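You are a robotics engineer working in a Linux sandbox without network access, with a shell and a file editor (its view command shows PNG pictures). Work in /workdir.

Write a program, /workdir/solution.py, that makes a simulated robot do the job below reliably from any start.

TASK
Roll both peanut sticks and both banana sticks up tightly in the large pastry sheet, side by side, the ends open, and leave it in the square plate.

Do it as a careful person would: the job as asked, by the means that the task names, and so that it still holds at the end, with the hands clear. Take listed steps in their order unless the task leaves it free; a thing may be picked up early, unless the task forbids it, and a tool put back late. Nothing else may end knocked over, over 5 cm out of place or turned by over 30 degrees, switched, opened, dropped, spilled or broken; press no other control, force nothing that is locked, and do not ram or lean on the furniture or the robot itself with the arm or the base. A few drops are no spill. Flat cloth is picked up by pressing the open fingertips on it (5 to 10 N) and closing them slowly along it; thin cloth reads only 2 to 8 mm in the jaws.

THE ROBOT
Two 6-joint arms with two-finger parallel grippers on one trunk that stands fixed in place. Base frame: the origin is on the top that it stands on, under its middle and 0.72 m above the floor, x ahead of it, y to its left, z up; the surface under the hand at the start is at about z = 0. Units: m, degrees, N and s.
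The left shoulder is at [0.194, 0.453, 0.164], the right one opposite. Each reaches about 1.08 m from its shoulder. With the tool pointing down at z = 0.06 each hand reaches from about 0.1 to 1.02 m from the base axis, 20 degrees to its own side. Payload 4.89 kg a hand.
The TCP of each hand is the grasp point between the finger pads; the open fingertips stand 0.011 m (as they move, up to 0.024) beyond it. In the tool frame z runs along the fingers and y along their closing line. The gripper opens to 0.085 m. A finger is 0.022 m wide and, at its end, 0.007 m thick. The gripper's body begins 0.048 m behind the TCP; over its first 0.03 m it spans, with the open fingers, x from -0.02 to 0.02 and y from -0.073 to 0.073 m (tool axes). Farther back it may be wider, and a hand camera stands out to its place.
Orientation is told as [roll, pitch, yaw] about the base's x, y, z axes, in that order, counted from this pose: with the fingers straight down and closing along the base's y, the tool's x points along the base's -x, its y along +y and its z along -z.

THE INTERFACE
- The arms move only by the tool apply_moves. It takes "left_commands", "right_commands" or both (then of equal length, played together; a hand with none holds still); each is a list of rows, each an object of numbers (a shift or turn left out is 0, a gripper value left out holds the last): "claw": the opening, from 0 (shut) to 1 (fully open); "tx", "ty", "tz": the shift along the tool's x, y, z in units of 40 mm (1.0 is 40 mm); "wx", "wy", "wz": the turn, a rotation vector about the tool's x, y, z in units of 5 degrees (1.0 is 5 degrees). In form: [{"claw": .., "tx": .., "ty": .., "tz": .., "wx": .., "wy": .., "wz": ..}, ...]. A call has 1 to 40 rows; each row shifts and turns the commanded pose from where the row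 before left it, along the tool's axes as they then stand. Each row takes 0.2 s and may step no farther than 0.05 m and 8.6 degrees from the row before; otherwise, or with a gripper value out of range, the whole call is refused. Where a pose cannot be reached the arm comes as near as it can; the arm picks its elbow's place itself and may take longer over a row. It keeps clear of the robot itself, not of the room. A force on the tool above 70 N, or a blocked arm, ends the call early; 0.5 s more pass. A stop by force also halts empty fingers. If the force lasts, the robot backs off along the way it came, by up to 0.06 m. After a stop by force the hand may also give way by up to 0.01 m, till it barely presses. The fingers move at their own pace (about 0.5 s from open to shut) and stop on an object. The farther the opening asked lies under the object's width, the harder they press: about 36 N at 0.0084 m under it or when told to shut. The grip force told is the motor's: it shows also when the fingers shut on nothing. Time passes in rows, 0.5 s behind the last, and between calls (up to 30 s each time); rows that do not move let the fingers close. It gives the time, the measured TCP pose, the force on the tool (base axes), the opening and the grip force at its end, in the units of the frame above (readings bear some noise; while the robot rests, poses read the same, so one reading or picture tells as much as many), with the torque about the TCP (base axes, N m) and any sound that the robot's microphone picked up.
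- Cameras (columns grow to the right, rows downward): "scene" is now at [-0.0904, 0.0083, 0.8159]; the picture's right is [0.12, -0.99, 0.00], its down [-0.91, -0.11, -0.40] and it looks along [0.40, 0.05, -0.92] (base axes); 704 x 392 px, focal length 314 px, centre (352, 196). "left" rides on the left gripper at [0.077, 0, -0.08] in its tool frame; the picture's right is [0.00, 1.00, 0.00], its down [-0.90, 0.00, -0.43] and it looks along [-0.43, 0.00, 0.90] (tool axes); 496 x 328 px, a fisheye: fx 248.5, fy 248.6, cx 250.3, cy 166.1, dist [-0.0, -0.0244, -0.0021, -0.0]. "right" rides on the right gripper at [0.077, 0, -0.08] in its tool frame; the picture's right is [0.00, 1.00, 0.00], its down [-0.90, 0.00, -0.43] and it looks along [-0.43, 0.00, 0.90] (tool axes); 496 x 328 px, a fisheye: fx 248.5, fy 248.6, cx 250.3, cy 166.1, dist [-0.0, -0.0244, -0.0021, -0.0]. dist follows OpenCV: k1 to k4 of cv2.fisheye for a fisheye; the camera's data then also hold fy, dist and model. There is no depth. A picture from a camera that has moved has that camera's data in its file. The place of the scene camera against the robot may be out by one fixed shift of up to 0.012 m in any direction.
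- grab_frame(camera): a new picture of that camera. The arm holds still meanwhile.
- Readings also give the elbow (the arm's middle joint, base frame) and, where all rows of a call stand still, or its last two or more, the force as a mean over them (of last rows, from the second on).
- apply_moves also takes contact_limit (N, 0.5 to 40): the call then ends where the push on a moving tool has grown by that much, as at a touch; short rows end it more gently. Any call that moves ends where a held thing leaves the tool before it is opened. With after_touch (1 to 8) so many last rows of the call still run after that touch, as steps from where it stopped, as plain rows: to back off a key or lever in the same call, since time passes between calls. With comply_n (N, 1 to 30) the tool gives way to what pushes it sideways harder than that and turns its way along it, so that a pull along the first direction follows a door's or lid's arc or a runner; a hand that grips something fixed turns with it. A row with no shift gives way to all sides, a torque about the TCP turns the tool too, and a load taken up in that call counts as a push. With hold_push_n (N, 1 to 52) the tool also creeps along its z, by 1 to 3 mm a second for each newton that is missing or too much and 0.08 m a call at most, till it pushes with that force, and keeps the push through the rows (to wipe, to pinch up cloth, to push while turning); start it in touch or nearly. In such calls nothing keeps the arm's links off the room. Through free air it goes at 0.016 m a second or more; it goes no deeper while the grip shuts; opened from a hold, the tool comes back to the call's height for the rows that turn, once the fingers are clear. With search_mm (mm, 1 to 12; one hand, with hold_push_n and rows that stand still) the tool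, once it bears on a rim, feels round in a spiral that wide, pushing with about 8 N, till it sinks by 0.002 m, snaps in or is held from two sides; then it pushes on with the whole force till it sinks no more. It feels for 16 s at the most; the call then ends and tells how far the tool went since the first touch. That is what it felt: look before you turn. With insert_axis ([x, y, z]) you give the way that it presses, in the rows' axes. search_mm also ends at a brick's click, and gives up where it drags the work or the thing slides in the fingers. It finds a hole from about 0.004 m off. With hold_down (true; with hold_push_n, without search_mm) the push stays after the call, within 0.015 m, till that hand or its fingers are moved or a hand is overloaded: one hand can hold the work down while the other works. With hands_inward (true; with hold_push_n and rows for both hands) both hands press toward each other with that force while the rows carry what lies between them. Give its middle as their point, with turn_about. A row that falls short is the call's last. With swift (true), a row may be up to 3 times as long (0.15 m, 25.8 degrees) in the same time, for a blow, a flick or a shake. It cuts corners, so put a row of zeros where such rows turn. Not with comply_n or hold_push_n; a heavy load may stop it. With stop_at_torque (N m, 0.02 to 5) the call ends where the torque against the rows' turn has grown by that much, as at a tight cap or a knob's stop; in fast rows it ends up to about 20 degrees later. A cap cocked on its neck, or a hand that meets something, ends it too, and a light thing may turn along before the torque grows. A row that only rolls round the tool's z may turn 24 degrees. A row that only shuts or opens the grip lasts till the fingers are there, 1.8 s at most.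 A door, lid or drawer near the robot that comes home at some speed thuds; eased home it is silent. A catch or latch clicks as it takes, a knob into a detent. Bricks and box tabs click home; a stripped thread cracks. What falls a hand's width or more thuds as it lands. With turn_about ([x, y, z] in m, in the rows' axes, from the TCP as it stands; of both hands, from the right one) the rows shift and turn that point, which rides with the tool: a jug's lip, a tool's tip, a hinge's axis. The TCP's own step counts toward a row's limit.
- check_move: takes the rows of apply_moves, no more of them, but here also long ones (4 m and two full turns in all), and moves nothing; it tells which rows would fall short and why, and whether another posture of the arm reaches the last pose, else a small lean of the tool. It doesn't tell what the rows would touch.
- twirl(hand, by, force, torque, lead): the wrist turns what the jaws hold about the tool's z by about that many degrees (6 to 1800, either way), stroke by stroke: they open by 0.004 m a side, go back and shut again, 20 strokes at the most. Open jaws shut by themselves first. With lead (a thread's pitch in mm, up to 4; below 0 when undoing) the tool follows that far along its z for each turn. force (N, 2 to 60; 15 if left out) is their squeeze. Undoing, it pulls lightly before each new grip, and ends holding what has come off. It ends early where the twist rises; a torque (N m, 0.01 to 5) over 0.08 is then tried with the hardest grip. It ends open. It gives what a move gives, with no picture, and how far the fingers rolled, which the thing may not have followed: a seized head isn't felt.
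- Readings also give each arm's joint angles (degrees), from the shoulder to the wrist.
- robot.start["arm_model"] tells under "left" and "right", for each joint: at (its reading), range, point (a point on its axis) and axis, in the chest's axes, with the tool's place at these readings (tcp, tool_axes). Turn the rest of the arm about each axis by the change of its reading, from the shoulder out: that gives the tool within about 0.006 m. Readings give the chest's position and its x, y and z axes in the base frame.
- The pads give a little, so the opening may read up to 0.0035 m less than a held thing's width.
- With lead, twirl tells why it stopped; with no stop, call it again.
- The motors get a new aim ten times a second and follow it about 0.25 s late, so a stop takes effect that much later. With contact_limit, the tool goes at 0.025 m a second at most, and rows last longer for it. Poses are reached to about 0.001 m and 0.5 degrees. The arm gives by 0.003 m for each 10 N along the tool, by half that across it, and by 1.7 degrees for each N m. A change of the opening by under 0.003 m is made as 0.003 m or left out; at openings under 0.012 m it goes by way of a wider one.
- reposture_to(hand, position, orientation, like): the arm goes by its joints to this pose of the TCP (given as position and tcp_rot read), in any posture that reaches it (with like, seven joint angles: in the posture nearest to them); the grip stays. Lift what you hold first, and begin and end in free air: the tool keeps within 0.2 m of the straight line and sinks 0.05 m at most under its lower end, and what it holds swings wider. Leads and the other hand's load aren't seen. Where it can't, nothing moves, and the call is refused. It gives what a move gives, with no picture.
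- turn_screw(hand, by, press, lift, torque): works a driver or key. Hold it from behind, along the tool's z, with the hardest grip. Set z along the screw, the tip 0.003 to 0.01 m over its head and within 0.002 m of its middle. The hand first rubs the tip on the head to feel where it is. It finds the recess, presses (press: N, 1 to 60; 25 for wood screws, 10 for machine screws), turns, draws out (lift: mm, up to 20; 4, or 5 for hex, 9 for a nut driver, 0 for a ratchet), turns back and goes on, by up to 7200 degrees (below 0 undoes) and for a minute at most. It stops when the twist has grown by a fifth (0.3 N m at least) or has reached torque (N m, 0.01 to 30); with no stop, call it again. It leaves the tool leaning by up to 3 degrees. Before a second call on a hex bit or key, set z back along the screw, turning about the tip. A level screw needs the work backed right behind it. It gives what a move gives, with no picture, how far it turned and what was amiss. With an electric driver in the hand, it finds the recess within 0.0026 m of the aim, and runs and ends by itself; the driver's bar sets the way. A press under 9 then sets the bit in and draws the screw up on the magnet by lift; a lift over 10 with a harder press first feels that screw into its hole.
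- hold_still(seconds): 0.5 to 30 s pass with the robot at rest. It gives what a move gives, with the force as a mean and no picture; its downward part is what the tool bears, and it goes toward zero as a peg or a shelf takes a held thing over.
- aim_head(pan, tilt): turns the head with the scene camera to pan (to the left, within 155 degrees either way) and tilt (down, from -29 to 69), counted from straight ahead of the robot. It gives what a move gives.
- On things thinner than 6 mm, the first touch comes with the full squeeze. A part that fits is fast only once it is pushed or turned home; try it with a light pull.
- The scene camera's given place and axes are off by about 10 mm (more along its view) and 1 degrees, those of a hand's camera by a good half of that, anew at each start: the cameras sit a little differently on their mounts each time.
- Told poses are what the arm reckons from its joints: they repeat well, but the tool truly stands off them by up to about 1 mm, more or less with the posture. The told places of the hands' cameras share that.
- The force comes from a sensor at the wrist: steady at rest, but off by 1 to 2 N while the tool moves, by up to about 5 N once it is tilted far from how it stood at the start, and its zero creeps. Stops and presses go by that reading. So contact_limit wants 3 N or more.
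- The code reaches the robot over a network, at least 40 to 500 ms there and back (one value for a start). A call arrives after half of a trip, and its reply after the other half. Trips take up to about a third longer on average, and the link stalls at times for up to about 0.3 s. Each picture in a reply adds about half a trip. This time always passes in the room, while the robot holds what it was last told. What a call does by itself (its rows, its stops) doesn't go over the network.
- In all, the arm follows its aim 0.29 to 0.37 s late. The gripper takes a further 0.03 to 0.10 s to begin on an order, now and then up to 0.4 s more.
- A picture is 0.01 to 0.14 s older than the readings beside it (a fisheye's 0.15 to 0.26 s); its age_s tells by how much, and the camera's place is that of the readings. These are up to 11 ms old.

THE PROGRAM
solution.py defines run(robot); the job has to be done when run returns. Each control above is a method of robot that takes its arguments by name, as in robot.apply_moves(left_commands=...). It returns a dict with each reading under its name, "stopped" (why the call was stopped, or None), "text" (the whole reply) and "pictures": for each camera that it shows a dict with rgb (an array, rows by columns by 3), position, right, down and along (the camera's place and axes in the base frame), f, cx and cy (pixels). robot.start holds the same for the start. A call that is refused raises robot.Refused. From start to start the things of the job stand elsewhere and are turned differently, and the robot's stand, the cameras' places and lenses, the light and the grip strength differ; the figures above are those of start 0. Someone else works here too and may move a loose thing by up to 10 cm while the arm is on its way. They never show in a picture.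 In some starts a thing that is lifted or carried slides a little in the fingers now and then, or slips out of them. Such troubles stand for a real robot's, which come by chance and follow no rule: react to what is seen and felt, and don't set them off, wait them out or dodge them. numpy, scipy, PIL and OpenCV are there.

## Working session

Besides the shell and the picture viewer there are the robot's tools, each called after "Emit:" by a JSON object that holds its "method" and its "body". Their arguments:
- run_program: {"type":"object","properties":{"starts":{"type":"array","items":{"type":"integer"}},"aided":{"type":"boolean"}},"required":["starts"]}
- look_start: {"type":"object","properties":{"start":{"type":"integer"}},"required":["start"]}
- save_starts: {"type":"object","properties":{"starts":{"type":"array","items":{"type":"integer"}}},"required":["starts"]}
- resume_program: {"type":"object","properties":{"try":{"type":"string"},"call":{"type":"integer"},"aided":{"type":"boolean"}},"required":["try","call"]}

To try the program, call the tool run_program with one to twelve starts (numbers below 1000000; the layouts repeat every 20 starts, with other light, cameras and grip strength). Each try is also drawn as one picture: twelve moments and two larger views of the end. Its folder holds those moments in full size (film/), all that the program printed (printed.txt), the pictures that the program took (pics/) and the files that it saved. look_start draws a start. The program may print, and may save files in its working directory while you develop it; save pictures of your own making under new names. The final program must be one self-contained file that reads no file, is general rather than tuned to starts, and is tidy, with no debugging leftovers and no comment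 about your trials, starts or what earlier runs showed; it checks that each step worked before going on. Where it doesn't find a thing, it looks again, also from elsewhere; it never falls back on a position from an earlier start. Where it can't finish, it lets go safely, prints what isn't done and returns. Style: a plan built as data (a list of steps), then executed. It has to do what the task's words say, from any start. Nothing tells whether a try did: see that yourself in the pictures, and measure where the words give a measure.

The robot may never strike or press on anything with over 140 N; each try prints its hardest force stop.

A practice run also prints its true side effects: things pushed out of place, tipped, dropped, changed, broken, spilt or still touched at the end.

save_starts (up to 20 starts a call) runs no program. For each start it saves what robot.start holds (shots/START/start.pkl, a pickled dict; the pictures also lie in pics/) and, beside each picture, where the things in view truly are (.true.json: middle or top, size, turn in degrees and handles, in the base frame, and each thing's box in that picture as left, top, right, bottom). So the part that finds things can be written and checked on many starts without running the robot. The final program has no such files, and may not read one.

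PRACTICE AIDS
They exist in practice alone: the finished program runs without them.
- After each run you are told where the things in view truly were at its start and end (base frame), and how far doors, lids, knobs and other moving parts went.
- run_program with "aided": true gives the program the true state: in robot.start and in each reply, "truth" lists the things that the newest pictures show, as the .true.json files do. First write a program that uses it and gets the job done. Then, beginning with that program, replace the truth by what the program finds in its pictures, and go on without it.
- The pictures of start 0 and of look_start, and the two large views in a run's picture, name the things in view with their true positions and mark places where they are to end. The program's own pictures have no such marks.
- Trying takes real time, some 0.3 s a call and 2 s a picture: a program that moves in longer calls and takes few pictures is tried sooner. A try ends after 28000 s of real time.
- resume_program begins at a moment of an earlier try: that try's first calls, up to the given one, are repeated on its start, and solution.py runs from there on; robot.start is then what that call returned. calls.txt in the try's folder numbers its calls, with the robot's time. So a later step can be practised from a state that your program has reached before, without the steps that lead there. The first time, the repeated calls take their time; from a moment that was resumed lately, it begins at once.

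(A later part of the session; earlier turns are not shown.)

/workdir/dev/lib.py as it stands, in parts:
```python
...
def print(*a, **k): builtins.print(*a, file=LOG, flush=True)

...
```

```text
truly, at the start (base frame, m): plate top [0.48, -0.151, 0.004], turned 90.0 degrees; large pastry sheet middle [0.25, 0.043, 0.008], its own corners [[0.167, 0.125, 0.008], [0.14, 0.003, 0.008], [0.334, -0.039, 0.008], [0.36, 0.083, 0.008]], 100% lying open; peanut stick middle [0.24, 0.333, 0.012], turned 4.0 degrees; peanut stick middle [0.242, 0.292, 0.012], turned 4.0 degrees; banana stick middle [0.245, 0.251, 0.012], turned 4.0 degrees; banana stick middle [0.248, 0.21, 0.012], turned 4.0 degrees; wide bowl middle [0.462, 0.073, 0.041], turned 90.0 degrees; pastry wrapper middle [0.483, 0.06, 0.011], its own corners [[0.51, 0.041, 0.022], [0.496, 0.085, 0.009], [0.455, 0.077, 0.008], [0.466, 0.039, 0.01]], 100% lying open; pastry wrapper middle [0.466, 0.053, 0.009], its own corners [[0.494, 0.036, 0.015], [0.487, 0.075, 0.008], [0.439, 0.069, 0.005], [0.443, 0.031, 0.01]], 100% lying open; pastry wrapper middle [0.475, 0.049, 0.008], its own corners [[0.499, 0.033, 0.019], [0.501, 0.071, 0.006], [0.445, 0.065, 0.005], [0.454, 0.028, 0.01]], 100% lying open; pastry wrapper middle [0.462, 0.064, 0.01], its own corners [[0.491, 0.054, 0.012], [0.475, 0.09, 0.008], [0.436, 0.077, 0.006], [0.453, 0.034, 0.01]], 100% lying open; pastry wrapper middle [0.469, 0.066, 0.01], its own corners [[0.505, 0.062, 0.014], [0.477, 0.097, 0.006], [0.435, 0.071, 0.006], [0.457, 0.034, 0.01]], 100% lying open; pastry wrapper middle [0.464, 0.044, 0.006], its own corners [[0.485, 0.035, 0.007], [0.466, 0.072, 0.004], [0.442, 0.052, 0.004], [0.461, 0.019, 0.019]], 100% lying open; pastry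 wrapper middle [0.48, 0.066, 0.009], its own corners [[0.514, 0.048, 0.023], [0.493, 0.091, 0.008], [0.448, 0.084, 0.006], [0.462, 0.042, 0.008]], 100% lying open; pastry wrapper middle [0.462, 0.068, 0.009], its own corners [[0.487, 0.051, 0.011], [0.484, 0.094, 0.006], [0.439, 0.082, 0.006], [0.437, 0.043, 0.006]], 100% lying open; pastry wrapper middle [0.484, 0.073, 0.008], its own corners [[0.517, 0.057, 0.022], [0.499, 0.096, 0.011], [0.452, 0.088, 0.006], [0.464, 0.049, 0.008]], 100% lying open
truly, at the end (base frame, m): plate top [0.48, -0.151, 0.004], turned 90.0 degrees; large pastry sheet middle [0.244, 0.004, 0.014], its own corners [[0.295, -0.005, 0.01], [0.181, 0.035, 0.023], [0.17, -0.063, 0.001], [0.293, -0.086, 0.004]], 70% lying open; peanut stick middle [0.317, 0.156, 0.009], turned -23.0 degrees; peanut stick middle [0.264, 0.069, 0.017], turned -24.0 degrees; banana stick middle [0.244, 0.023, 0.017], turned 169.0 degrees; wide bowl middle [0.463, 0.076, 0.041], turned 90.0 degrees; square plate middle [0.48, -0.151, 0.018], turned 90.0 degrees; peanut roll middle [0.514, -0.115, 0.009], turned 123.0 degrees; peanut roll middle [0.521, -0.104, 0.009], turned 123.0 degrees; peanut roll middle [0.53, -0.097, 0.009], turned 123.0 degrees; peanut roll middle [0.538, -0.091, 0.011], turned 126.0 degrees; rolling board middle [0.25, 0.043, 0.004], turned -102.0 degrees; peanut roll middle [0.619, 0.081, 0.009], turned 106.0 degrees; container lid middle [0.636, 0.087, 0.003], turned 88.0 degrees; ribbed bowl middle [0.47, 0.229, 0.041], turned 90.0 degrees; filling tray middle [0.244, 0.271, 0.006], turned -86.0 degrees

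start 12: the program ran to its end; ended at 125 s after 70 calls; force stops 0; side effects: none; picture: runs/026_start12/film.png
truly, at the start (base frame, m): plate top [0.485, -0.203, 0.004], turned 90.0 degrees; large pastry sheet middle [0.269, 0.002, 0.008], its own corners [[0.171, 0.066, 0.008], [0.169, -0.059, 0.008], [0.367, -0.062, 0.008], [0.369, 0.063, 0.008]], 100% lying open; peanut stick middle [0.243, 0.294, 0.012], turned 0.0 degrees; peanut stick middle [0.243, 0.253, 0.012], turned 0.0 degrees; banana stick middle [0.243, 0.212, 0.012], turned 0.0 degrees; banana stick middle [0.243, 0.171, 0.012], turned 0.0 degrees; wide bowl middle [0.462, 0.023, 0.041], turned 90.0 degrees; pastry wrapper middle [0.483, 0.01, 0.011], its own corners [[0.51, -0.009, 0.022], [0.496, 0.035, 0.009], [0.455, 0.027, 0.008], [0.466, -0.011, 0.01]], 100% lying open; peanut roll middle [0.619, 0.031, 0.009], turned 106.0 degrees; pastry wrapper middle [0.498, 0.038, 0.01], its own corners [[0.517, 0.018, 0.02], [0.508, 0.061, 0.027], [0.481, 0.057, 0.004], [0.481, 0.012, 0.004]], 93% lying open; pastry wrapper middle [0.48, 0.016, 0.009], its own corners [[0.514, -0.002, 0.023], [0.493, 0.041, 0.008], [0.448, 0.034, 0.006], [0.462, -0.008, 0.008]], 100% lying open; pastry wrapper middle [0.484, 0.023, 0.008], its own corners [[0.517, 0.007, 0.022], [0.499, 0.046, 0.011], [0.452, 0.038, 0.006], [0.464, -0.001, 0.008]], 100% lying open; pastry wrapper middle [0.475, -0.001, 0.008], its own corners [[0.499, -0.017, 0.019], [0.501, 0.021, 0.006], [0.445, 0.015, 0.005], [0.454, -0.022, 0.01]], 100% lying open; pastry wrapper middle [0.469, 0.016, 0.01], its own corners [[0.505, 0.012, 0.014], [0.477, 0.047, 0.006], [0.435, 0.021, 0.006], [0.457, -0.016, 0.01]], 100%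 lying open; pastry wrapper middle [0.481, 0.027, 0.007], its own corners [[0.516, 0.016, 0.02], [0.495, 0.056, 0.012], [0.445, 0.035, 0.005], [0.463, 0.0, 0.008]], 100% lying open; pastry wrapper middle [0.466, 0.003, 0.009], its own corners [[0.494, -0.014, 0.015], [0.487, 0.025, 0.008], [0.439, 0.019, 0.005], [0.443, -0.019, 0.01]], 100% lying open
truly, at the end (base frame, m): plate top [0.485, -0.203, 0.004], turned 90.0 degrees; large pastry sheet middle [0.45, -0.208, 0.013], its own corners [[0.438, -0.159, 0.046], [0.492, -0.271, 0.042], [0.391, -0.256, 0.027], [0.397, -0.142, 0.028]], 51% lying open; peanut stick middle [0.482, -0.205, 0.013], turned -57.0 degrees; peanut stick middle [0.468, -0.214, 0.013], turned -57.0 degrees; banana stick middle [0.481, -0.206, 0.03], turned -57.0 degrees; banana stick middle [0.466, -0.214, 0.03], turned -57.0 degrees; wide bowl middle [0.463, 0.026, 0.041], turned 90.0 degrees; square plate middle [0.485, -0.203, 0.018], turned 90.0 degrees; peanut roll middle [0.519, -0.167, 0.009], turned 123.0 degrees; peanut roll middle [0.526, -0.156, 0.009], turned 123.0 degrees; peanut roll middle [0.536, -0.149, 0.009], turned 123.0 degrees; peanut roll middle [0.544, -0.143, 0.011], turned 126.0 degrees; rolling board middle [0.269, 0.002, 0.004], turned -91.0 degrees; peanut roll middle [0.619, 0.031, 0.009], turned 106.0 degrees; container lid middle [0.636, 0.037, 0.003], turned 88.0 degrees; ribbed bowl middle [0.47, 0.179, 0.041], turned 90.0 degrees

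start 13: the program ran to its end; ended at 127 s after 68 calls; force stops 0; side effects: none; picture: runs/026_start13/film.png
truly, at the start (base frame, m): plate top [0.43, -0.251, 0.004], turned 90.0 degrees; large pastry sheet middle [0.221, -0.03, 0.008], its own corners [[0.122, 0.032, 0.008], [0.122, -0.092, 0.008], [0.32, -0.092, 0.008], [0.32, 0.032, 0.008]], 100% lying open; peanut stick middle [0.193, 0.244, 0.012], turned 0.0 degrees; peanut stick middle [0.193, 0.203, 0.012], turned 0.0 degrees; banana stick middle [0.193, 0.162, 0.012], turned 0.0 degrees; banana stick middle [0.193, 0.121, 0.012], turned 0.0 degrees; wide bowl middle [0.412, -0.027, 0.041], turned 90.0 degrees; pastry wrapper middle [0.448, -0.012, 0.01], its own corners [[0.467, -0.032, 0.02], [0.458, 0.011, 0.027], [0.431, 0.007, 0.004], [0.431, -0.038, 0.004]], 93% lying open; pastry wrapper middle [0.433, -0.04, 0.011], its own corners [[0.46, -0.059, 0.022], [0.446, -0.015, 0.009], [0.405, -0.023, 0.008], [0.416, -0.061, 0.01]], 100% lying open; pastry wrapper middle [0.434, -0.027, 0.008], its own corners [[0.467, -0.043, 0.022], [0.449, -0.004, 0.011], [0.402, -0.012, 0.006], [0.414, -0.051, 0.008]], 100% lying open; pastry wrapper middle [0.43, -0.034, 0.009], its own corners [[0.464, -0.052, 0.023], [0.443, -0.009, 0.008], [0.398, -0.016, 0.006], [0.412, -0.058, 0.008]], 100% lying open; pastry wrapper middle [0.419, -0.034, 0.01], its own corners [[0.455, -0.038, 0.014], [0.427, -0.003, 0.006], [0.385, -0.029, 0.006], [0.407, -0.066, 0.01]], 100% lying open; pastry wrapper middle [0.431, -0.023, 0.007], its own corners [[0.466, -0.034, 0.02], [0.445, 0.006, 0.012], [0.395, -0.015, 0.005], [0.413, -0.05, 0.008]], 100% lying open; pastry wrapper middle [0.412, -0.036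, 0.01], its own corners [[0.441, -0.046, 0.012], [0.425, -0.01, 0.008], [0.386, -0.023, 0.006], [0.403, -0.066, 0.01]], 100% lying open; pastry wrapper middle [0.412, -0.032, 0.009], its own corners [[0.437, -0.049, 0.011], [0.434, -0.006, 0.006], [0.389, -0.018, 0.006], [0.387, -0.057, 0.006]], 100% lying open; pastry wrapper middle [0.416, -0.047, 0.009], its own corners [[0.444, -0.064, 0.015], [0.437, -0.025, 0.008], [0.389, -0.031, 0.005], [0.393, -0.069, 0.01]], 100% lying open
truly, at the end (base frame, m): plate top [0.429, -0.251, 0.004], turned 90.0 degrees; large pastry sheet middle [0.429, -0.251, 0.017], its own corners [[0.409, -0.193, 0.02], [0.473, -0.298, 0.016], [0.508, -0.27, 0.007], [0.44, -0.168, 0.015]], 46% lying open; peanut stick middle [0.428, -0.255, 0.013], turned -57.0 degrees; peanut stick middle [0.412, -0.263, 0.013], turned -57.0 degrees; banana stick middle [0.427, -0.254, 0.029], turned -57.0 degrees; banana stick middle [0.411, -0.262, 0.029], turned -57.0 degrees; wide bowl middle [0.413, -0.024, 0.041], turned 90.0 degrees; square plate middle [0.429, -0.251, 0.018], turned 90.0 degrees; peanut roll middle [0.471, -0.204, 0.009], turned 123.0 degrees; peanut roll middle [0.48, -0.197, 0.009], turned 123.0 degrees; peanut roll middle [0.488, -0.191, 0.011], turned 127.0 degrees; rolling board middle [0.221, -0.03, 0.004], turned -90.0 degrees; peanut roll middle [0.569, -0.019, 0.009], turned 106.0 degrees; container lid middle [0.586, -0.013, 0.003], turned 88.0 degrees; ribbed bowl middle [0.42, 0.129, 0.041], turned 90.0 degrees; filling tray middle [0.193, 0.182, 0.006], turned -90.0 degrees

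start 14: the program ran to its end; ended at 124 s after 70 calls; force stops 0; side effects: wrapper bowl is still touched; picture: runs/026_start14/film.png
truly, at the start (base frame, m): plate top [0.43, -0.251, 0.004], turned 90.0 degrees; large pastry sheet middle [0.203, -0.035, 0.008], its own corners [[0.104, 0.028, 0.008], [0.103, -0.097, 0.008], [0.301, -0.098, 0.008], [0.302, 0.027, 0.008]], 100% lying open; peanut stick middle [0.193, 0.244, 0.012], turned 0.0 degrees; peanut stick middle [0.193, 0.203, 0.012], turned 0.0 degrees; banana stick middle [0.193, 0.162, 0.012], turned 0.0 degrees; banana stick middle [0.193, 0.121, 0.012], turned 0.0 degrees; wide bowl middle [0.412, -0.027, 0.041], turned 90.0 degrees; pastry wrapper middle [0.448, -0.012, 0.01], its own corners [[0.467, -0.032, 0.02], [0.458, 0.011, 0.027], [0.431, 0.007, 0.004], [0.431, -0.038, 0.004]], 93% lying open; pastry wrapper middle [0.433, -0.04, 0.011], its own corners [[0.46, -0.059, 0.022], [0.446, -0.015, 0.009], [0.405, -0.023, 0.008], [0.416, -0.061, 0.01]], 100% lying open; pastry wrapper middle [0.434, -0.027, 0.008], its own corners [[0.467, -0.043, 0.022], [0.449, -0.004, 0.011], [0.402, -0.012, 0.006], [0.414, -0.051, 0.008]], 100% lying open; pastry wrapper middle [0.43, -0.034, 0.009], its own corners [[0.464, -0.052, 0.023], [0.443, -0.009, 0.008], [0.398, -0.016, 0.006], [0.412, -0.058, 0.008]], 100% lying open; pastry wrapper middle [0.431, -0.023, 0.007], its own corners [[0.466, -0.034, 0.02], [0.445, 0.006, 0.012], [0.395, -0.015, 0.005], [0.413, -0.05, 0.008]], 100% lying open; pastry wrapper middle [0.419, -0.034, 0.01], its own corners [[0.455, -0.038, 0.014], [0.427, -0.003, 0.006], [0.385, -0.029, 0.006], [0.407, -0.066, 0.01]], 100% lying open; pastry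 wrapper middle [0.412, -0.036, 0.01], its own corners [[0.441, -0.046, 0.012], [0.425, -0.01, 0.008], [0.386, -0.023, 0.006], [0.403, -0.066, 0.01]], 100% lying open; pastry wrapper middle [0.412, -0.032, 0.009], its own corners [[0.437, -0.049, 0.011], [0.434, -0.006, 0.006], [0.389, -0.018, 0.006], [0.387, -0.057, 0.006]], 100% lying open; pastry wrapper middle [0.425, -0.051, 0.008], its own corners [[0.449, -0.067, 0.019], [0.451, -0.029, 0.006], [0.395, -0.035, 0.005], [0.404, -0.072, 0.01]], 100% lying open
truly, at the end (base frame, m): plate top [0.43, -0.251, 0.004], turned 90.0 degrees; large pastry sheet middle [0.41, -0.258, 0.013], its own corners [[0.362, -0.204, 0.036], [0.452, -0.283, 0.038], [0.382, -0.324, 0.004], [0.362, -0.2, 0.004]], 43% lying open; peanut stick middle [0.424, -0.253, 0.013], turned -57.0 degrees; peanut stick middle [0.41, -0.262, 0.013], turned -57.0 degrees; banana stick middle [0.422, -0.255, 0.03], turned -57.0 degrees; banana stick middle [0.408, -0.262, 0.03], turned -57.0 degrees; wide bowl middle [0.413, -0.024, 0.041], turned 90.0 degrees; square plate middle [0.43, -0.251, 0.018], turned 90.0 degrees; peanut roll middle [0.464, -0.215, 0.009], turned 123.0 degrees; peanut roll middle [0.471, -0.204, 0.009], turned 123.0 degrees; peanut roll middle [0.48, -0.197, 0.009], turned 123.0 degrees; peanut roll middle [0.488, -0.191, 0.011], turned 126.0 degrees; pastry wrapper middle [0.449, -0.009, 0.01], its own corners [[0.468, -0.029, 0.02], [0.459, 0.014, 0.026], [0.432, 0.01, 0.004], [0.432, -0.035, 0.004]], 93% lying open; rolling board middle [0.203, -0.035, 0.004], turned -90.0 degrees; peanut roll middle [0.569, -0.019, 0.009], turned 106.0 degrees; container lid middle [0.586, -0.013, 0.003], turned 88.0 degrees

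start 15: the program ran to its end; ended at 112 s after 67 calls; force stops 0; side effects: wrapper bowl is still touched; picture: runs/026_start15/film.png
truly, at the start (base frame, m): plate top [0.48, -0.201, 0.004], turned 90.0 degrees; large pastry sheet middle [0.235, -0.013, 0.008], its own corners [[0.158, 0.075, 0.008], [0.122, -0.045, 0.008], [0.312, -0.102, 0.008], [0.348, 0.018, 0.008]], 100% lying open; peanut stick middle [0.243, 0.294, 0.012], turned 0.0 degrees; peanut stick middle [0.243, 0.253, 0.012], turned 0.0 degrees; banana stick middle [0.243, 0.212, 0.012], turned 0.0 degrees; banana stick middle [0.243, 0.171, 0.012], turned 0.0 degrees; wide bowl middle [0.462, 0.023, 0.041], turned 90.0 degrees; peanut middle [0.43, 0.148, 0.023], turned 103.0 degrees; peanut middle [0.444, 0.139, 0.021], turned -14.0 degrees; pastry wrapper middle [0.462, 0.014, 0.01], its own corners [[0.491, 0.004, 0.012], [0.475, 0.04, 0.008], [0.436, 0.027, 0.006], [0.453, -0.016, 0.01]], 100% lying open; pastry brush middle [0.245, 0.44, 0.006], turned -94.0 degrees; pastry wrapper middle [0.469, 0.016, 0.01], its own corners [[0.505, 0.012, 0.014], [0.477, 0.047, 0.006], [0.435, 0.021, 0.006], [0.457, -0.016, 0.01]], 100% lying open; peanut middle [0.431, 0.158, 0.023], turned 95.0 degrees; peanut middle [0.463, 0.134, 0.02], turned 14.0 degrees; peanut middle [0.449, 0.153, 0.023], turned -28.0 degrees; pastry wrapper middle [0.466, 0.003, 0.009], its own corners [[0.494, -0.014, 0.015], [0.487, 0.025, 0.008], [0.439, 0.019, 0.005], [0.443, -0.019, 0.01]], 100% lying open
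truly, at the end (base frame, m): plate top [0.48, -0.201, 0.004], turned 90.0 degrees; large pastry sheet middle [0.469, -0.206, 0.025], its own corners [[0.45, -0.148, 0.027], [0.522, -0.25, 0.026], [0.488, -0.263, 0.039], [0.418, -0.164, 0.041]], 28% lying open; peanut stick middle [0.473, -0.201, 0.014], turned -56.0 degrees; peanut stick middle [0.461, -0.213, 0.013], turned -56.0 degrees; banana stick middle [0.471, -0.2, 0.031], turned -56.0 degrees; banana stick middle [0.46, -0.214, 0.029], turned -56.0 degrees; wide bowl middle [0.463, 0.026, 0.041], turned 90.0 degrees; square plate middle [0.48, -0.201, 0.018], turned 90.0 degrees; peanut roll middle [0.514, -0.165, 0.009], turned 123.0 degrees; peanut roll middle [0.521, -0.154, 0.009], turned 123.0 degrees; peanut roll middle [0.53, -0.147, 0.009], turned 123.0 degrees; peanut roll middle [0.538, -0.141, 0.011], turned 126.0 degrees; rolling board middle [0.235, -0.013, 0.004], turned -107.0 degrees; peanut roll middle [0.619, 0.031, 0.009], turned 106.0 degrees; container lid middle [0.636, 0.037, 0.003], turned 88.0 degrees; ribbed bowl middle [0.47, 0.179, 0.041], turned 90.0 degrees

start 16: the program ran to its end; ended at 146 s after 70 calls; force stops 0; side effects: wrapper bowl is still touched; picture: runs/026_start16/film.png
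truly, at the start (base frame, m): plate top [0.48, -0.201, 0.004], turned 90.0 degrees; large pastry sheet middle [0.256, 0.012, 0.008], its own corners [[0.163, 0.084, 0.008], [0.151, -0.041, 0.008], [0.348, -0.06, 0.008], [0.36, 0.064, 0.008]], 100% lying open; peanut stick middle [0.243, 0.294, 0.012], turned 0.0 degrees; peanut stick middle [0.243, 0.253, 0.012], turned 0.0 degrees; banana stick middle [0.243, 0.212, 0.012], turned 0.0 degrees; banana stick middle [0.243, 0.171, 0.012], turned 0.0 degrees; wide bowl middle [0.462, 0.023, 0.041], turned 90.0 degrees; pastry wrapper middle [0.498, 0.038, 0.01], its own corners [[0.517, 0.018, 0.02], [0.508, 0.061, 0.027], [0.481, 0.057, 0.004], [0.481, 0.012, 0.004]], 93% lying open; peanut roll middle [0.619, 0.031, 0.009], turned 106.0 degrees; pastry wrapper middle [0.483, 0.01, 0.011], its own corners [[0.51, -0.009, 0.022], [0.496, 0.035, 0.009], [0.455, 0.027, 0.008], [0.466, -0.011, 0.01]], 100% lying open; pastry wrapper middle [0.484, 0.023, 0.008], its own corners [[0.517, 0.007, 0.022], [0.499, 0.046, 0.011], [0.452, 0.038, 0.006], [0.464, -0.001, 0.008]], 100% lying open; pastry wrapper middle [0.48, 0.016, 0.009], its own corners [[0.514, -0.002, 0.023], [0.493, 0.041, 0.008], [0.448, 0.034, 0.006], [0.462, -0.008, 0.008]], 100% lying open; pastry wrapper middle [0.481, 0.027, 0.007], its own corners [[0.516, 0.016, 0.02], [0.495, 0.056, 0.012], [0.445, 0.035, 0.005], [0.463, 0.0, 0.008]], 100% lying open; pastry wrapper middle [0.469, 0.016, 0.01], its own corners [[0.505, 0.012, 0.014], [0.477, 0.047, 0.006], [0.435, 0.021, 0.006], [0.457, -0.016, 0.01]], 100% lying open; pastry wrapper middle [0.475, -0.001, 0.008], its own corners [[0.499, -0.017, 0.019], [0.501, 0.021, 0.006], [0.445, 0.015, 0.005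], [0.454, -0.022, 0.01]], 100% lying open; pastry wrapper middle [0.466, 0.003, 0.009], its own corners [[0.494, -0.014, 0.015], [0.487, 0.025, 0.008], [0.439, 0.019, 0.005], [0.443, -0.019, 0.01]], 100% lying open
truly, at the end (base frame, m): plate top [0.48, -0.201, 0.004], turned 90.0 degrees; large pastry sheet middle [0.255, -0.034, 0.016], its own corners [[0.314, -0.027, 0.017], [0.192, -0.013, 0.024], [0.188, -0.108, 0.0], [0.313, -0.117, 0.0]], 65% lying open; peanut stick middle [0.262, 0.069, 0.017], turned -4.0 degrees; peanut stick middle [0.259, 0.047, 0.017], turned -7.0 degrees; wide bowl middle [0.463, 0.026, 0.041], turned 90.0 degrees; square plate middle [0.48, -0.201, 0.018], turned 90.0 degrees; peanut roll middle [0.514, -0.165, 0.009], turned 123.0 degrees; peanut roll middle [0.521, -0.154, 0.009], turned 123.0 degrees; peanut roll middle [0.53, -0.147, 0.009], turned 123.0 degrees; peanut roll middle [0.538, -0.141, 0.011], turned 126.0 degrees; rolling board middle [0.256, 0.012, 0.004], turned -96.0 degrees; peanut roll middle [0.619, 0.031, 0.009], turned 106.0 degrees; container lid middle [0.636, 0.037, 0.003], turned 88.0 degrees; ribbed bowl middle [0.47, 0.179, 0.041], turned 90.0 degrees; filling tray middle [0.243, 0.232, 0.006], turned -90.0 degrees; water tub middle [0.597, 0.215, 0.038], turned 90.0 degrees

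start 17: the program ran to its end; ended at 136 s after 70 calls; force stops 0; side effects: bananastick broken; wrapper bowl is still touched; picture: runs/026_start17/film.png
truly, at the start (base frame, m): plate top [0.48, -0.201, 0.004], turned 90.0 degrees; large pastry sheet middle [0.249, 0.003, 0.008], its own corners [[0.152, 0.07, 0.008], [0.147, -0.055, 0.008], [0.345, -0.063, 0.008], [0.35, 0.062, 0.008]], 100% lying open; peanut stick middle [0.243, 0.294, 0.012], turned 0.0 degrees; peanut stick middle [0.243, 0.253, 0.012], turned 0.0 degrees; banana stick middle [0.243, 0.212, 0.012], turned 0.0 degrees; banana stick middle [0.243, 0.171, 0.012], turned 0.0 degrees; wide bowl middle [0.462, 0.023, 0.041], turned 90.0 degrees; pastry wrapper middle [0.462, 0.014, 0.01], its own corners [[0.491, 0.004, 0.012], [0.475, 0.04, 0.008], [0.436, 0.027, 0.006], [0.453, -0.016, 0.01]], 100% lying open; pastry wrapper middle [0.483, 0.01, 0.011], its own corners [[0.51, -0.009, 0.022], [0.496, 0.035, 0.009], [0.455, 0.027, 0.008], [0.466, -0.011, 0.01]], 100% lying open; pastry wrapper middle [0.469, 0.016, 0.01], its own corners [[0.505, 0.012, 0.014], [0.477, 0.047, 0.006], [0.435, 0.021, 0.006], [0.457, -0.016, 0.01]], 100% lying open; pastry wrapper middle [0.498, 0.038, 0.01], its own corners [[0.517, 0.018, 0.02], [0.508, 0.061, 0.027], [0.481, 0.057, 0.004], [0.481, 0.012, 0.004]], 93% lying open; pastry wrapper middle [0.48, 0.016, 0.009], its own corners [[0.514, -0.002, 0.023], [0.493, 0.041, 0.008], [0.448, 0.034, 0.006], [0.462, -0.008, 0.008]], 100% lying open; pastry wrapper middle [0.462, 0.018, 0.009], its own corners [[0.487, 0.001, 0.011], [0.484, 0.044, 0.006], [0.439, 0.032, 0.006], [0.437, -0.007, 0.006]], 100% lying open; pastry wrapper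 middle [0.484, 0.023, 0.008], its own corners [[0.517, 0.007, 0.022], [0.499, 0.046, 0.011], [0.452, 0.038, 0.006], [0.464, -0.001, 0.008]], 100% lying open; pastry wrapper middle [0.466, 0.003, 0.009], its own corners [[0.494, -0.014, 0.015], [0.487, 0.025, 0.008], [0.439, 0.019, 0.005], [0.443, -0.019, 0.01]], 100% lying open; pastry wrapper middle [0.481, 0.027, 0.007], its own corners [[0.516, 0.016, 0.02], [0.495, 0.056, 0.012], [0.445, 0.035, 0.005], [0.463, 0.0, 0.008]], 100% lying open
truly, at the end (base frame, m): plate top [0.48, -0.201, 0.004], turned 90.0 degrees; large pastry sheet middle [0.252, -0.017, 0.019], its own corners [[0.287, -0.059, 0.034], [0.205, -0.007, 0.009], [0.188, -0.024, 0.011], [0.312, -0.024, 0.008]], 22% lying open; peanut stick middle [0.244, -0.049, 0.017], turned 175.0 degrees; peanut stick middle [0.25, 0.044, 0.016], turned 177.0 degrees; banana stick middle [0.254, -0.09, 0.014], turned 168.0 degrees; banana stick middle [0.265, -0.068, 0.016], turned 175.0 degrees; wide bowl middle [0.463, 0.026, 0.041], turned 90.0 degrees; square plate middle [0.48, -0.201, 0.018], turned 90.0 degrees; peanut roll middle [0.514, -0.165, 0.009], turned 123.0 degrees; peanut roll middle [0.521, -0.154, 0.009], turned 123.0 degrees; peanut roll middle [0.53, -0.147, 0.009], turned 123.0 degrees; peanut roll middle [0.538, -0.141, 0.011], turned 126.0 degrees; rolling board middle [0.249, 0.003, 0.004], turned -92.0 degrees; peanut roll middle [0.619, 0.031, 0.009], turned 106.0 degrees; container lid middle [0.636, 0.037, 0.003], turned 88.0 degrees; ribbed bowl middle [0.47, 0.179, 0.041], turned 90.0 degrees

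start 18: the program ran to its end; ended at 123 s after 68 calls; force stops 0; side effects: wrapper bowl is still touched; picture: runs/026_start18/film.png
truly, at the start (base frame, m): plate top [0.488, -0.205, 0.004], turned 89.0 degrees; large pastry sheet middle [0.235, -0.007, 0.008], its own corners [[0.143, 0.065, 0.008], [0.13, -0.059, 0.008], [0.327, -0.079, 0.008], [0.34, 0.045, 0.008]], 100% lying open; peanut stick middle [0.243, 0.294, 0.012], turned 0.0 degrees; peanut stick middle [0.243, 0.253, 0.012], turned 0.0 degrees; banana stick middle [0.243, 0.212, 0.012], turned 0.0 degrees; banana stick middle [0.243, 0.171, 0.012], turned 0.0 degrees; wide bowl middle [0.462, 0.023, 0.041], turned 90.0 degrees; pastry wrapper middle [0.483, 0.01, 0.011], its own corners [[0.51, -0.009, 0.022], [0.496, 0.035, 0.009], [0.455, 0.027, 0.008], [0.466, -0.011, 0.01]], 100% lying open; pastry wrapper middle [0.462, 0.014, 0.01], its own corners [[0.491, 0.004, 0.012], [0.475, 0.04, 0.008], [0.436, 0.027, 0.006], [0.453, -0.016, 0.01]], 100% lying open; pastry wrapper middle [0.466, 0.003, 0.009], its own corners [[0.494, -0.014, 0.015], [0.487, 0.025, 0.008], [0.439, 0.019, 0.005], [0.443, -0.019, 0.01]], 100% lying open; pastry wrapper middle [0.469, 0.016, 0.01], its own corners [[0.505, 0.012, 0.014], [0.477, 0.047, 0.006], [0.435, 0.021, 0.006], [0.457, -0.016, 0.01]], 100% lying open; pastry wrapper middle [0.475, -0.001, 0.008], its own corners [[0.499, -0.017, 0.019], [0.501, 0.021, 0.006], [0.445, 0.015, 0.005], [0.454, -0.022, 0.01]], 100% lying open; pastry wrapper middle [0.48, 0.016, 0.009], its own corners [[0.514, -0.002, 0.023], [0.493, 0.041, 0.008], [0.448, 0.034, 0.006], [0.462, -0.008, 0.008]], 100% lying open; pastry wrapper middle [0.462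, 0.018, 0.009], its own corners [[0.487, 0.001, 0.011], [0.484, 0.044, 0.006], [0.439, 0.032, 0.006], [0.437, -0.007, 0.006]], 100% lying open; pastry wrapper middle [0.464, -0.006, 0.006], its own corners [[0.485, -0.015, 0.007], [0.466, 0.022, 0.004], [0.442, 0.002, 0.004], [0.461, -0.031, 0.019]], 100% lying open; pastry wrapper middle [0.484, 0.023, 0.008], its own corners [[0.517, 0.007, 0.022], [0.499, 0.046, 0.011], [0.452, 0.038, 0.006], [0.464, -0.001, 0.008]], 100% lying open
truly, at the end (base frame, m): plate top [0.488, -0.205, 0.004], turned 89.0 degrees; large pastry sheet middle [0.48, -0.208, 0.023], its own corners [[0.459, -0.152, 0.014], [0.53, -0.253, 0.014], [0.504, -0.264, 0.043], [0.432, -0.164, 0.037]], 26% lying open; peanut stick middle [0.489, -0.211, 0.013], turned -56.0 degrees; peanut stick middle [0.475, -0.22, 0.013], turned -56.0 degrees; banana stick middle [0.488, -0.21, 0.029], turned -56.0 degrees; banana stick middle [0.474, -0.218, 0.029], turned -56.0 degrees; wide bowl middle [0.463, 0.025, 0.041], turned 90.0 degrees; square plate middle [0.488, -0.205, 0.018], turned 89.0 degrees; peanut roll middle [0.523, -0.169, 0.009], turned 122.0 degrees; peanut roll middle [0.53, -0.159, 0.009], turned 122.0 degrees; peanut roll middle [0.54, -0.152, 0.009], turned 122.0 degrees; peanut roll middle [0.548, -0.146, 0.011], turned 126.0 degrees; rolling board middle [0.235, -0.007, 0.004], turned -96.0 degrees; container lid middle [0.636, 0.037, 0.003], turned 88.0 degrees; ribbed bowl middle [0.47, 0.179, 0.041], turned 90.0 degrees; water tub middle [0.597, 0.215, 0.038], turned 90.0 degrees

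start 19: the program ran to its end; ended at 123 s after 72 calls; force stops 0; side effects: wrapper bowl is still touched; picture: runs/026_start19/film.png
truly, at the start (base frame, m): plate top [0.48, -0.201, 0.004], turned 90.0 degrees; large pastry sheet middle [0.251, -0.006, 0.008], its own corners [[0.149, 0.051, 0.008], [0.156, -0.074, 0.008], [0.353, -0.064, 0.008], [0.347, 0.061, 0.008]], 100% lying open; peanut stick middle [0.243, 0.294, 0.012], turned 0.0 degrees; peanut stick middle [0.243, 0.253, 0.012], turned 0.0 degrees; banana stick middle [0.243, 0.212, 0.012], turned 0.0 degrees; banana stick middle [0.243, 0.171, 0.012], turned 0.0 degrees; wide bowl middle [0.462, 0.023, 0.041], turned 90.0 degrees; pastry wrapper middle [0.483, 0.01, 0.011], its own corners [[0.51, -0.009, 0.022], [0.496, 0.035, 0.009], [0.455, 0.027, 0.008], [0.466, -0.011, 0.01]], 100% lying open; pastry wrapper middle [0.462, 0.014, 0.01], its own corners [[0.491, 0.004, 0.012], [0.475, 0.04, 0.008], [0.436, 0.027, 0.006], [0.453, -0.016, 0.01]], 100% lying open; pastry wrapper middle [0.469, 0.016, 0.01], its own corners [[0.505, 0.012, 0.014], [0.477, 0.047, 0.006], [0.435, 0.021, 0.006], [0.457, -0.016, 0.01]], 100% lying open; pastry wrapper middle [0.466, 0.003, 0.009], its own corners [[0.494, -0.014, 0.015], [0.487, 0.025, 0.008], [0.439, 0.019, 0.005], [0.443, -0.019, 0.01]], 100% lying open; pastry wrapper middle [0.48, 0.016, 0.009], its own corners [[0.514, -0.002, 0.023], [0.493, 0.041, 0.008], [0.448, 0.034, 0.006], [0.462, -0.008, 0.008]], 100% lying open; pastry wrapper middle [0.475, -0.001, 0.008], its own corners [[0.499, -0.017, 0.019], [0.501, 0.021, 0.006], [0.445, 0.015, 0.005], [0.454, -0.022, 0.01]], 100% lying open; pastry wrapper middle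 [0.484, 0.023, 0.008], its own corners [[0.517, 0.007, 0.022], [0.499, 0.046, 0.011], [0.452, 0.038, 0.006], [0.464, -0.001, 0.008]], 100% lying open; pastry wrapper middle [0.498, 0.038, 0.01], its own corners [[0.517, 0.018, 0.02], [0.508, 0.061, 0.027], [0.481, 0.057, 0.004], [0.481, 0.012, 0.004]], 93% lying open; pastry wrapper middle [0.481, 0.027, 0.007], its own corners [[0.516, 0.016, 0.02], [0.495, 0.056, 0.012], [0.445, 0.035, 0.005], [0.463, 0.0, 0.008]], 100% lying open
truly, at the end (base frame, m): plate top [0.479, -0.201, 0.004], turned 90.0 degrees; large pastry sheet middle [0.256, -0.041, 0.009], its own corners [[0.311, 0.006, 0.018], [0.193, 0.022, 0.029], [0.199, -0.138, 0.0], [0.324, -0.13, 0.0]], 87% lying open; peanut stick middle [0.478, -0.204, 0.012], turned -57.0 degrees; peanut stick middle [0.463, -0.212, 0.012], turned -57.0 degrees; banana stick middle [0.478, -0.204, 0.029], turned -57.0 degrees; banana stick middle [0.463, -0.212, 0.029], turned -57.0 degrees; wide bowl middle [0.464, 0.027, 0.041], turned 90.0 degrees; square plate middle [0.479, -0.201, 0.018], turned 90.0 degrees; peanut roll middle [0.514, -0.165, 0.009], turned 123.0 degrees; peanut roll middle [0.521, -0.154, 0.009], turned 123.0 degrees; peanut roll middle [0.53, -0.147, 0.009], turned 123.0 degrees; peanut roll middle [0.538, -0.141, 0.011], turned 126.0 degrees; rolling board middle [0.251, -0.006, 0.004], turned -87.0 degrees; peanut roll middle [0.619, 0.031, 0.009], turned 106.0 degrees; container lid middle [0.636, 0.037, 0.003], turned 88.0 degrees; ribbed bowl middle [0.47, 0.179, 0.041], turned 90.0 degrees
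```

```bash
cd /workdir; cat > dev/brief.py <<'EOF'
import sys,re
for d in sys.argv[1:]:
    L=open(d+'/log.txt').read().split('\n')
    print('==',d[5:],re.sub(r'c \[.*\] psi','psi',L[0])[:70], [l[:60] for l in L if l.startswith('th-psi')])
    on=False;tag=''
    for i,l in enumerate(L):
        if '] leave' in l: on=True
        if not on: continue
        m=re.match(r'\[\d+\] (.*?) ?left .* F=(\[.*?\]) .*w=([\d.]+) gf=([\d.]+) (.*)',l)
        if m:
            tag=m[1]
            if tag.startswith(('grip','regrip','scoop','carry','lift','lay')) or m[5].strip(): print(f'  {tag} w={float(m[3])*1000:.1f} f={m[4]}'+(' F='+m[2] if abs(eval(m[2])[2])>3 else '')+(' '+m[5][:60] if m[5].strip() else ''),end=';')
        elif l.startswith('    sheet'):
            c=eval(l[10:l.index(' top')]); st=eval(L[i+1].strip()) if L[i+1].startswith('     [') else []
            print('\n   @'+tag,' '.join(f'({a},{b},{z})' for a,b,z in c),'|',' '.join(f'{t[0]}{t[1]},{t[3]}'+(f'/{t[5]}' if t[5]>5 else '') for t in st))
    print()
EOF
python3 dev/brief.py runs/026_start{0,4,7,10,12,13}
```

```text
== 026_start0 layout 0 psi 6.945967620762811 a 88 D 16 ['th-psi 93.2295432222804 overhang 13.946356331268483']
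  scoop w=1.8 f=35.4;
   @ (137,62,29) (131,-59,20) (198,-62,8) (198,62,8) | p113,17 p96,17 b113,33 b96,33
  grip w=33.9 f=7.8;  lift w=33.9 f=8.6;
   @lift (142,61,145) (140,-57,142) (133,-62,30) (129,63,31) | p178,16 p149,16/90 b127,156/17 b112,161/16

   @turn (-72,-56,140) (-68,63,150) (-48,56,26) (-49,-68,31) | p176,16 p148,16/90 b-55,156/14 b-40,162/13
  lay w=33.6 f=6.8;
   @lay (70,-56,14) (73,63,26) (-17,56,0) (-12,-69,0) | p176,16 p148,16/90 b86,31/15 b101,38/15

   @release (64,-61,9) (71,60,9) (-16,55,0) (-12,-69,0) | p176,16 p148,16/90 b86,17 b103,17
  scoop w=0.0 f=28.4;
   @ (64,-61,9) (71,60,9) (-16,55,0) (-12,-69,0) | p176,16 p148,16/90 b86,17 b103,17
  grip w=35.3 f=8.7;  carry w=34.7 f=7.8;
   @release (-17,-64,8) (-28,58,4) (43,56,4) (30,-68,5) | p57,16 p68,16/90 b-10,14/88 b7,13/90

== 026_start4 layout 4 psi -0.8680514497455434 a 76 D 8 ['th-psi 90.57794871611739 overhang 13.501177076523991']
  scoop w=1.2 f=37.8 F=[0.5, -0.9, 3.1];
   @ (111,61,39) (111,-62,39) (198,-62,8) (197,62,8) | p101,17 p84,17 b101,33 b85,33
  grip w=33.6 f=5.5;  lift w=33.6 f=5.0 stopped in row 1 (left hand): the held thing left the tool; ;
   @lift (111,61,46) (111,-61,47) (198,-62,8) (197,62,8) | p101,25/6 p85,27/6 b102,41 b85,44

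   @turn (-58,-60,177) (-46,63,181) (-45,43,26) (16,-65,37) | p-48,157/6 p-31,159/6 b-48,173 b-31,176
  lay w=33.6 f=5.1;
   @lay (90,-59,45) (103,63,57) (4,59,33) (9,-63,12) | p96,21/18 p111,27/18 b96,38/8 b112,44/8

   @release (94,-61,39) (106,62,44) (3,60,31) (9,-63,12) | p98,17 p114,17 b99,33 b115,33
  scoop w=1.2 f=38.2 F=[0.4, -0.9, 3.2];
   @ (93,-60,39) (108,62,44) (132,53,34) (131,-59,37) | p98,17 p114,17 b98,33 b115,33
  grip w=34.4 f=4.7;  regrip 32.6 w=34.4 f=7.1;  carry w=34.0 f=5.4;
   @release (82,-47,21) (71,54,21) (-95,6,19) (-65,-54,30) | p-8,13 p9,13 b-8,29 b8,29

== 026_start7 layout 7 psi -5.796968619070013 a 80 D 16 ['th-psi 88.81591121224022 overhang 13.936627186663252']
  scoop w=1.7 f=22.6;
   @ (126,62,36) (126,-58,32) (198,-62,8) (197,62,8) | p104,17 p88,17 b105,33 b88,33
  grip w=33.9 f=5.0;  lift w=33.9 f=4.7;
   @lift (135,61,163) (139,-54,165) (87,-61,28) (85,64,28) | p120,148 p104,148 b120,168 b104,170

   @turn (-75,-58,157) (-68,56,169) (-20,54,25) (-24,-70,28) | p106,16 p82,16 b-56,167 b-40,168
  lay w=40.0 f=16.9 F=[0.8, 2.7, 18.3];
   @lay (73,-58,28) (80,56,41) (-2,57,0) (-11,-67,0) | p120,16 p94,17/45 b91,38/17 b106,45/16

   @release (69,-61,28) (77,55,37) (-6,57,0) (-10,-68,0) | p128,16 p93,17/43 b90,34 b107,33
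  scoop w=0.0 f=18.1;
   @ (69,-61,28) (77,55,37) (-6,57,0) (-10,-68,0) | p128,16 p94,17/44 b90,34 b107,33
  grip w=35.7 f=6.1 F=[-0.2, 4.2, 27.5];  carry w=33.1 f=1.3;
   @release (-17,-72,15) (-28,44,13) (67,57,13) (57,-58,6) | p90,16 p128,17/45 b-9,14/175 b8,14/90

== 026_start10 layout 10 psi -12.277098051108025 a 84 D 8 ['th-psi 93.5529599195123 overhang 13.075134401669665']
  scoop w=1.4 f=22.2;
   @ (131,62,29) (130,-61,28) (198,-62,8) (197,62,8) | p108,17 p92,17 b108,33 b92,33
  grip w=34.6 f=4.6;  regrip 31.8 w=34.6 f=5.9;  lift w=34.6 f=6.1;
   @lift (137,62,152) (137,-61,151) (106,-60,26) (102,61,26) | p124,146 p108,146 b124,163 b107,163

   @turn (-69,-57,150) (-60,65,157) (-13,54,25) (-19,-69,29) | p239,9/45 p118,16/90 b-47,164 b-30,163
  lay w=33.8 f=6.3 F=[-0.6, -3.8, 10.4];
   @lay (66,-58,24) (74,63,30) (-11,57,0) (-8,-68,0) | p239,9/45 p131,16/90 b87,37 b104,36

   @release (60,-59,9) (74,62,10) (-11,57,0) (-8,-68,0) | p239,9/45 p137,16/90 b87,17 b105,17
  scoop w=0.0 f=17.3;
   @ (60,-59,9) (74,62,10) (-11,57,0) (-8,-68,0) | p239,9/45 p137,16/90 b87,17 b105,17
  grip w=33.1 f=0.0;  regrip 31.9 w=30.2 f=1.4;  regrip 30.4 w=31.3 f=1.5;  regrip 28.9 w=30.2 f=2.7;  carry w=29.2 f=0.0 stopped in row 5 (left hand): the held thing left the tool; ;
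   @release (64,-223,10) (137,-319,23) (200,-243,1) (109,-156,4) | p-43,9/45 p49,17/45 b79,17/90 b91,17/90

== 026_start12 layout 12 psi -0.8680514497455434 a 72 D 16 ['th-psi 89.42149576317163 overhang 13.455767939047348']
  scoop w=1.0 f=23.6;
   @ (105,62,40) (104,-63,41) (198,-63,8) (198,63,8) | p96,17 p80,17 b97,33 b80,33
  grip w=33.6 f=1.7;  regrip 30.9 w=33.6 f=6.4;  lift w=33.6 f=7.0;
   @lift (115,62,186) (116,-63,184) (97,-64,24) (101,59,23) | p112,160/6 p96,162/6 b112,176 b96,179

   @turn (-51,-67,199) (-53,58,200) (-49,58,23) (-53,-60,22) | p-55,161/18 p-40,167/18 b-56,178/7 b-40,184/7
  lay w=33.6 f=6.5;
   @lay (107,-67,58) (103,58,60) (-9,58,0) (-6,-56,32) | p101,19/18 p116,26/18 b101,37/6 b117,43/6

   @release (110,-66,48) (111,59,47) (-9,58,0) (-6,-56,32) | p103,17 p120,17 b104,33 b121,33
  scoop w=0.0 f=19.2;
   @ (110,-66,48) (111,59,47) (-7,59,8) (-2,-53,37) | p103,17 p120,17 b104,33 b121,33
  grip w=33.6 f=1.1;  regrip 31.9 w=33.6 f=3.8;  regrip 30.8 w=33.6 f=6.7;  carry w=33.6 f=6.0;
   @release (3,-62,46) (19,61,42) (96,-7,27) (29,-99,28) | p-8,13 p8,13 b-7,30 b10,30

== 026_start13 layout 13 psi 0.0 a 92 D 8 ['th-psi 93.7754658242898 overhang 13.333943305569623']
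  scoop w=1.3 f=35.5;
   @ (137,63,20) (137,-62,18) (197,-63,8) (198,63,8) | p116,17 p100,17 b116,33 b100,33
  grip w=34.4 f=5.8;  lift w=34.4 f=6.4;
   @lift (147,62,143) (146,-61,143) (112,-60,24) (124,60,27) | p131,140 p115,140 b131,157 b114,157

   @turn (-69,-55,140) (-62,66,148) (-30,60,24) (-30,-63,26) | p-48,138 p-31,138 b-47,155 b-31,155
  lay w=34.4 f=5.6;
   @lay (59,-55,19) (66,66,27) (-3,61,5) (-2,-64,6) | p80,17 p96,17 b80,34 b97,34

   @release (56,-57,21) (61,66,27) (-3,61,5) (-2,-64,6) | p79,17 p96,17 b79,33 b96,33
  scoop w=1.7 f=35.5;
   @ (63,-58,19) (62,65,25) (105,61,42) (104,-62,43) | p79,17 p96,17 b79,33 b96,33
  grip w=34.9 f=5.5;  regrip 32.8 w=34.9 f=7.5;  carry w=34.9 f=7.3;
   @release (-26,-60,20) (-22,63,16) (-67,58,7) (-66,-64,15) | p-8,13 p10,13 b-8,29 b10,29
```

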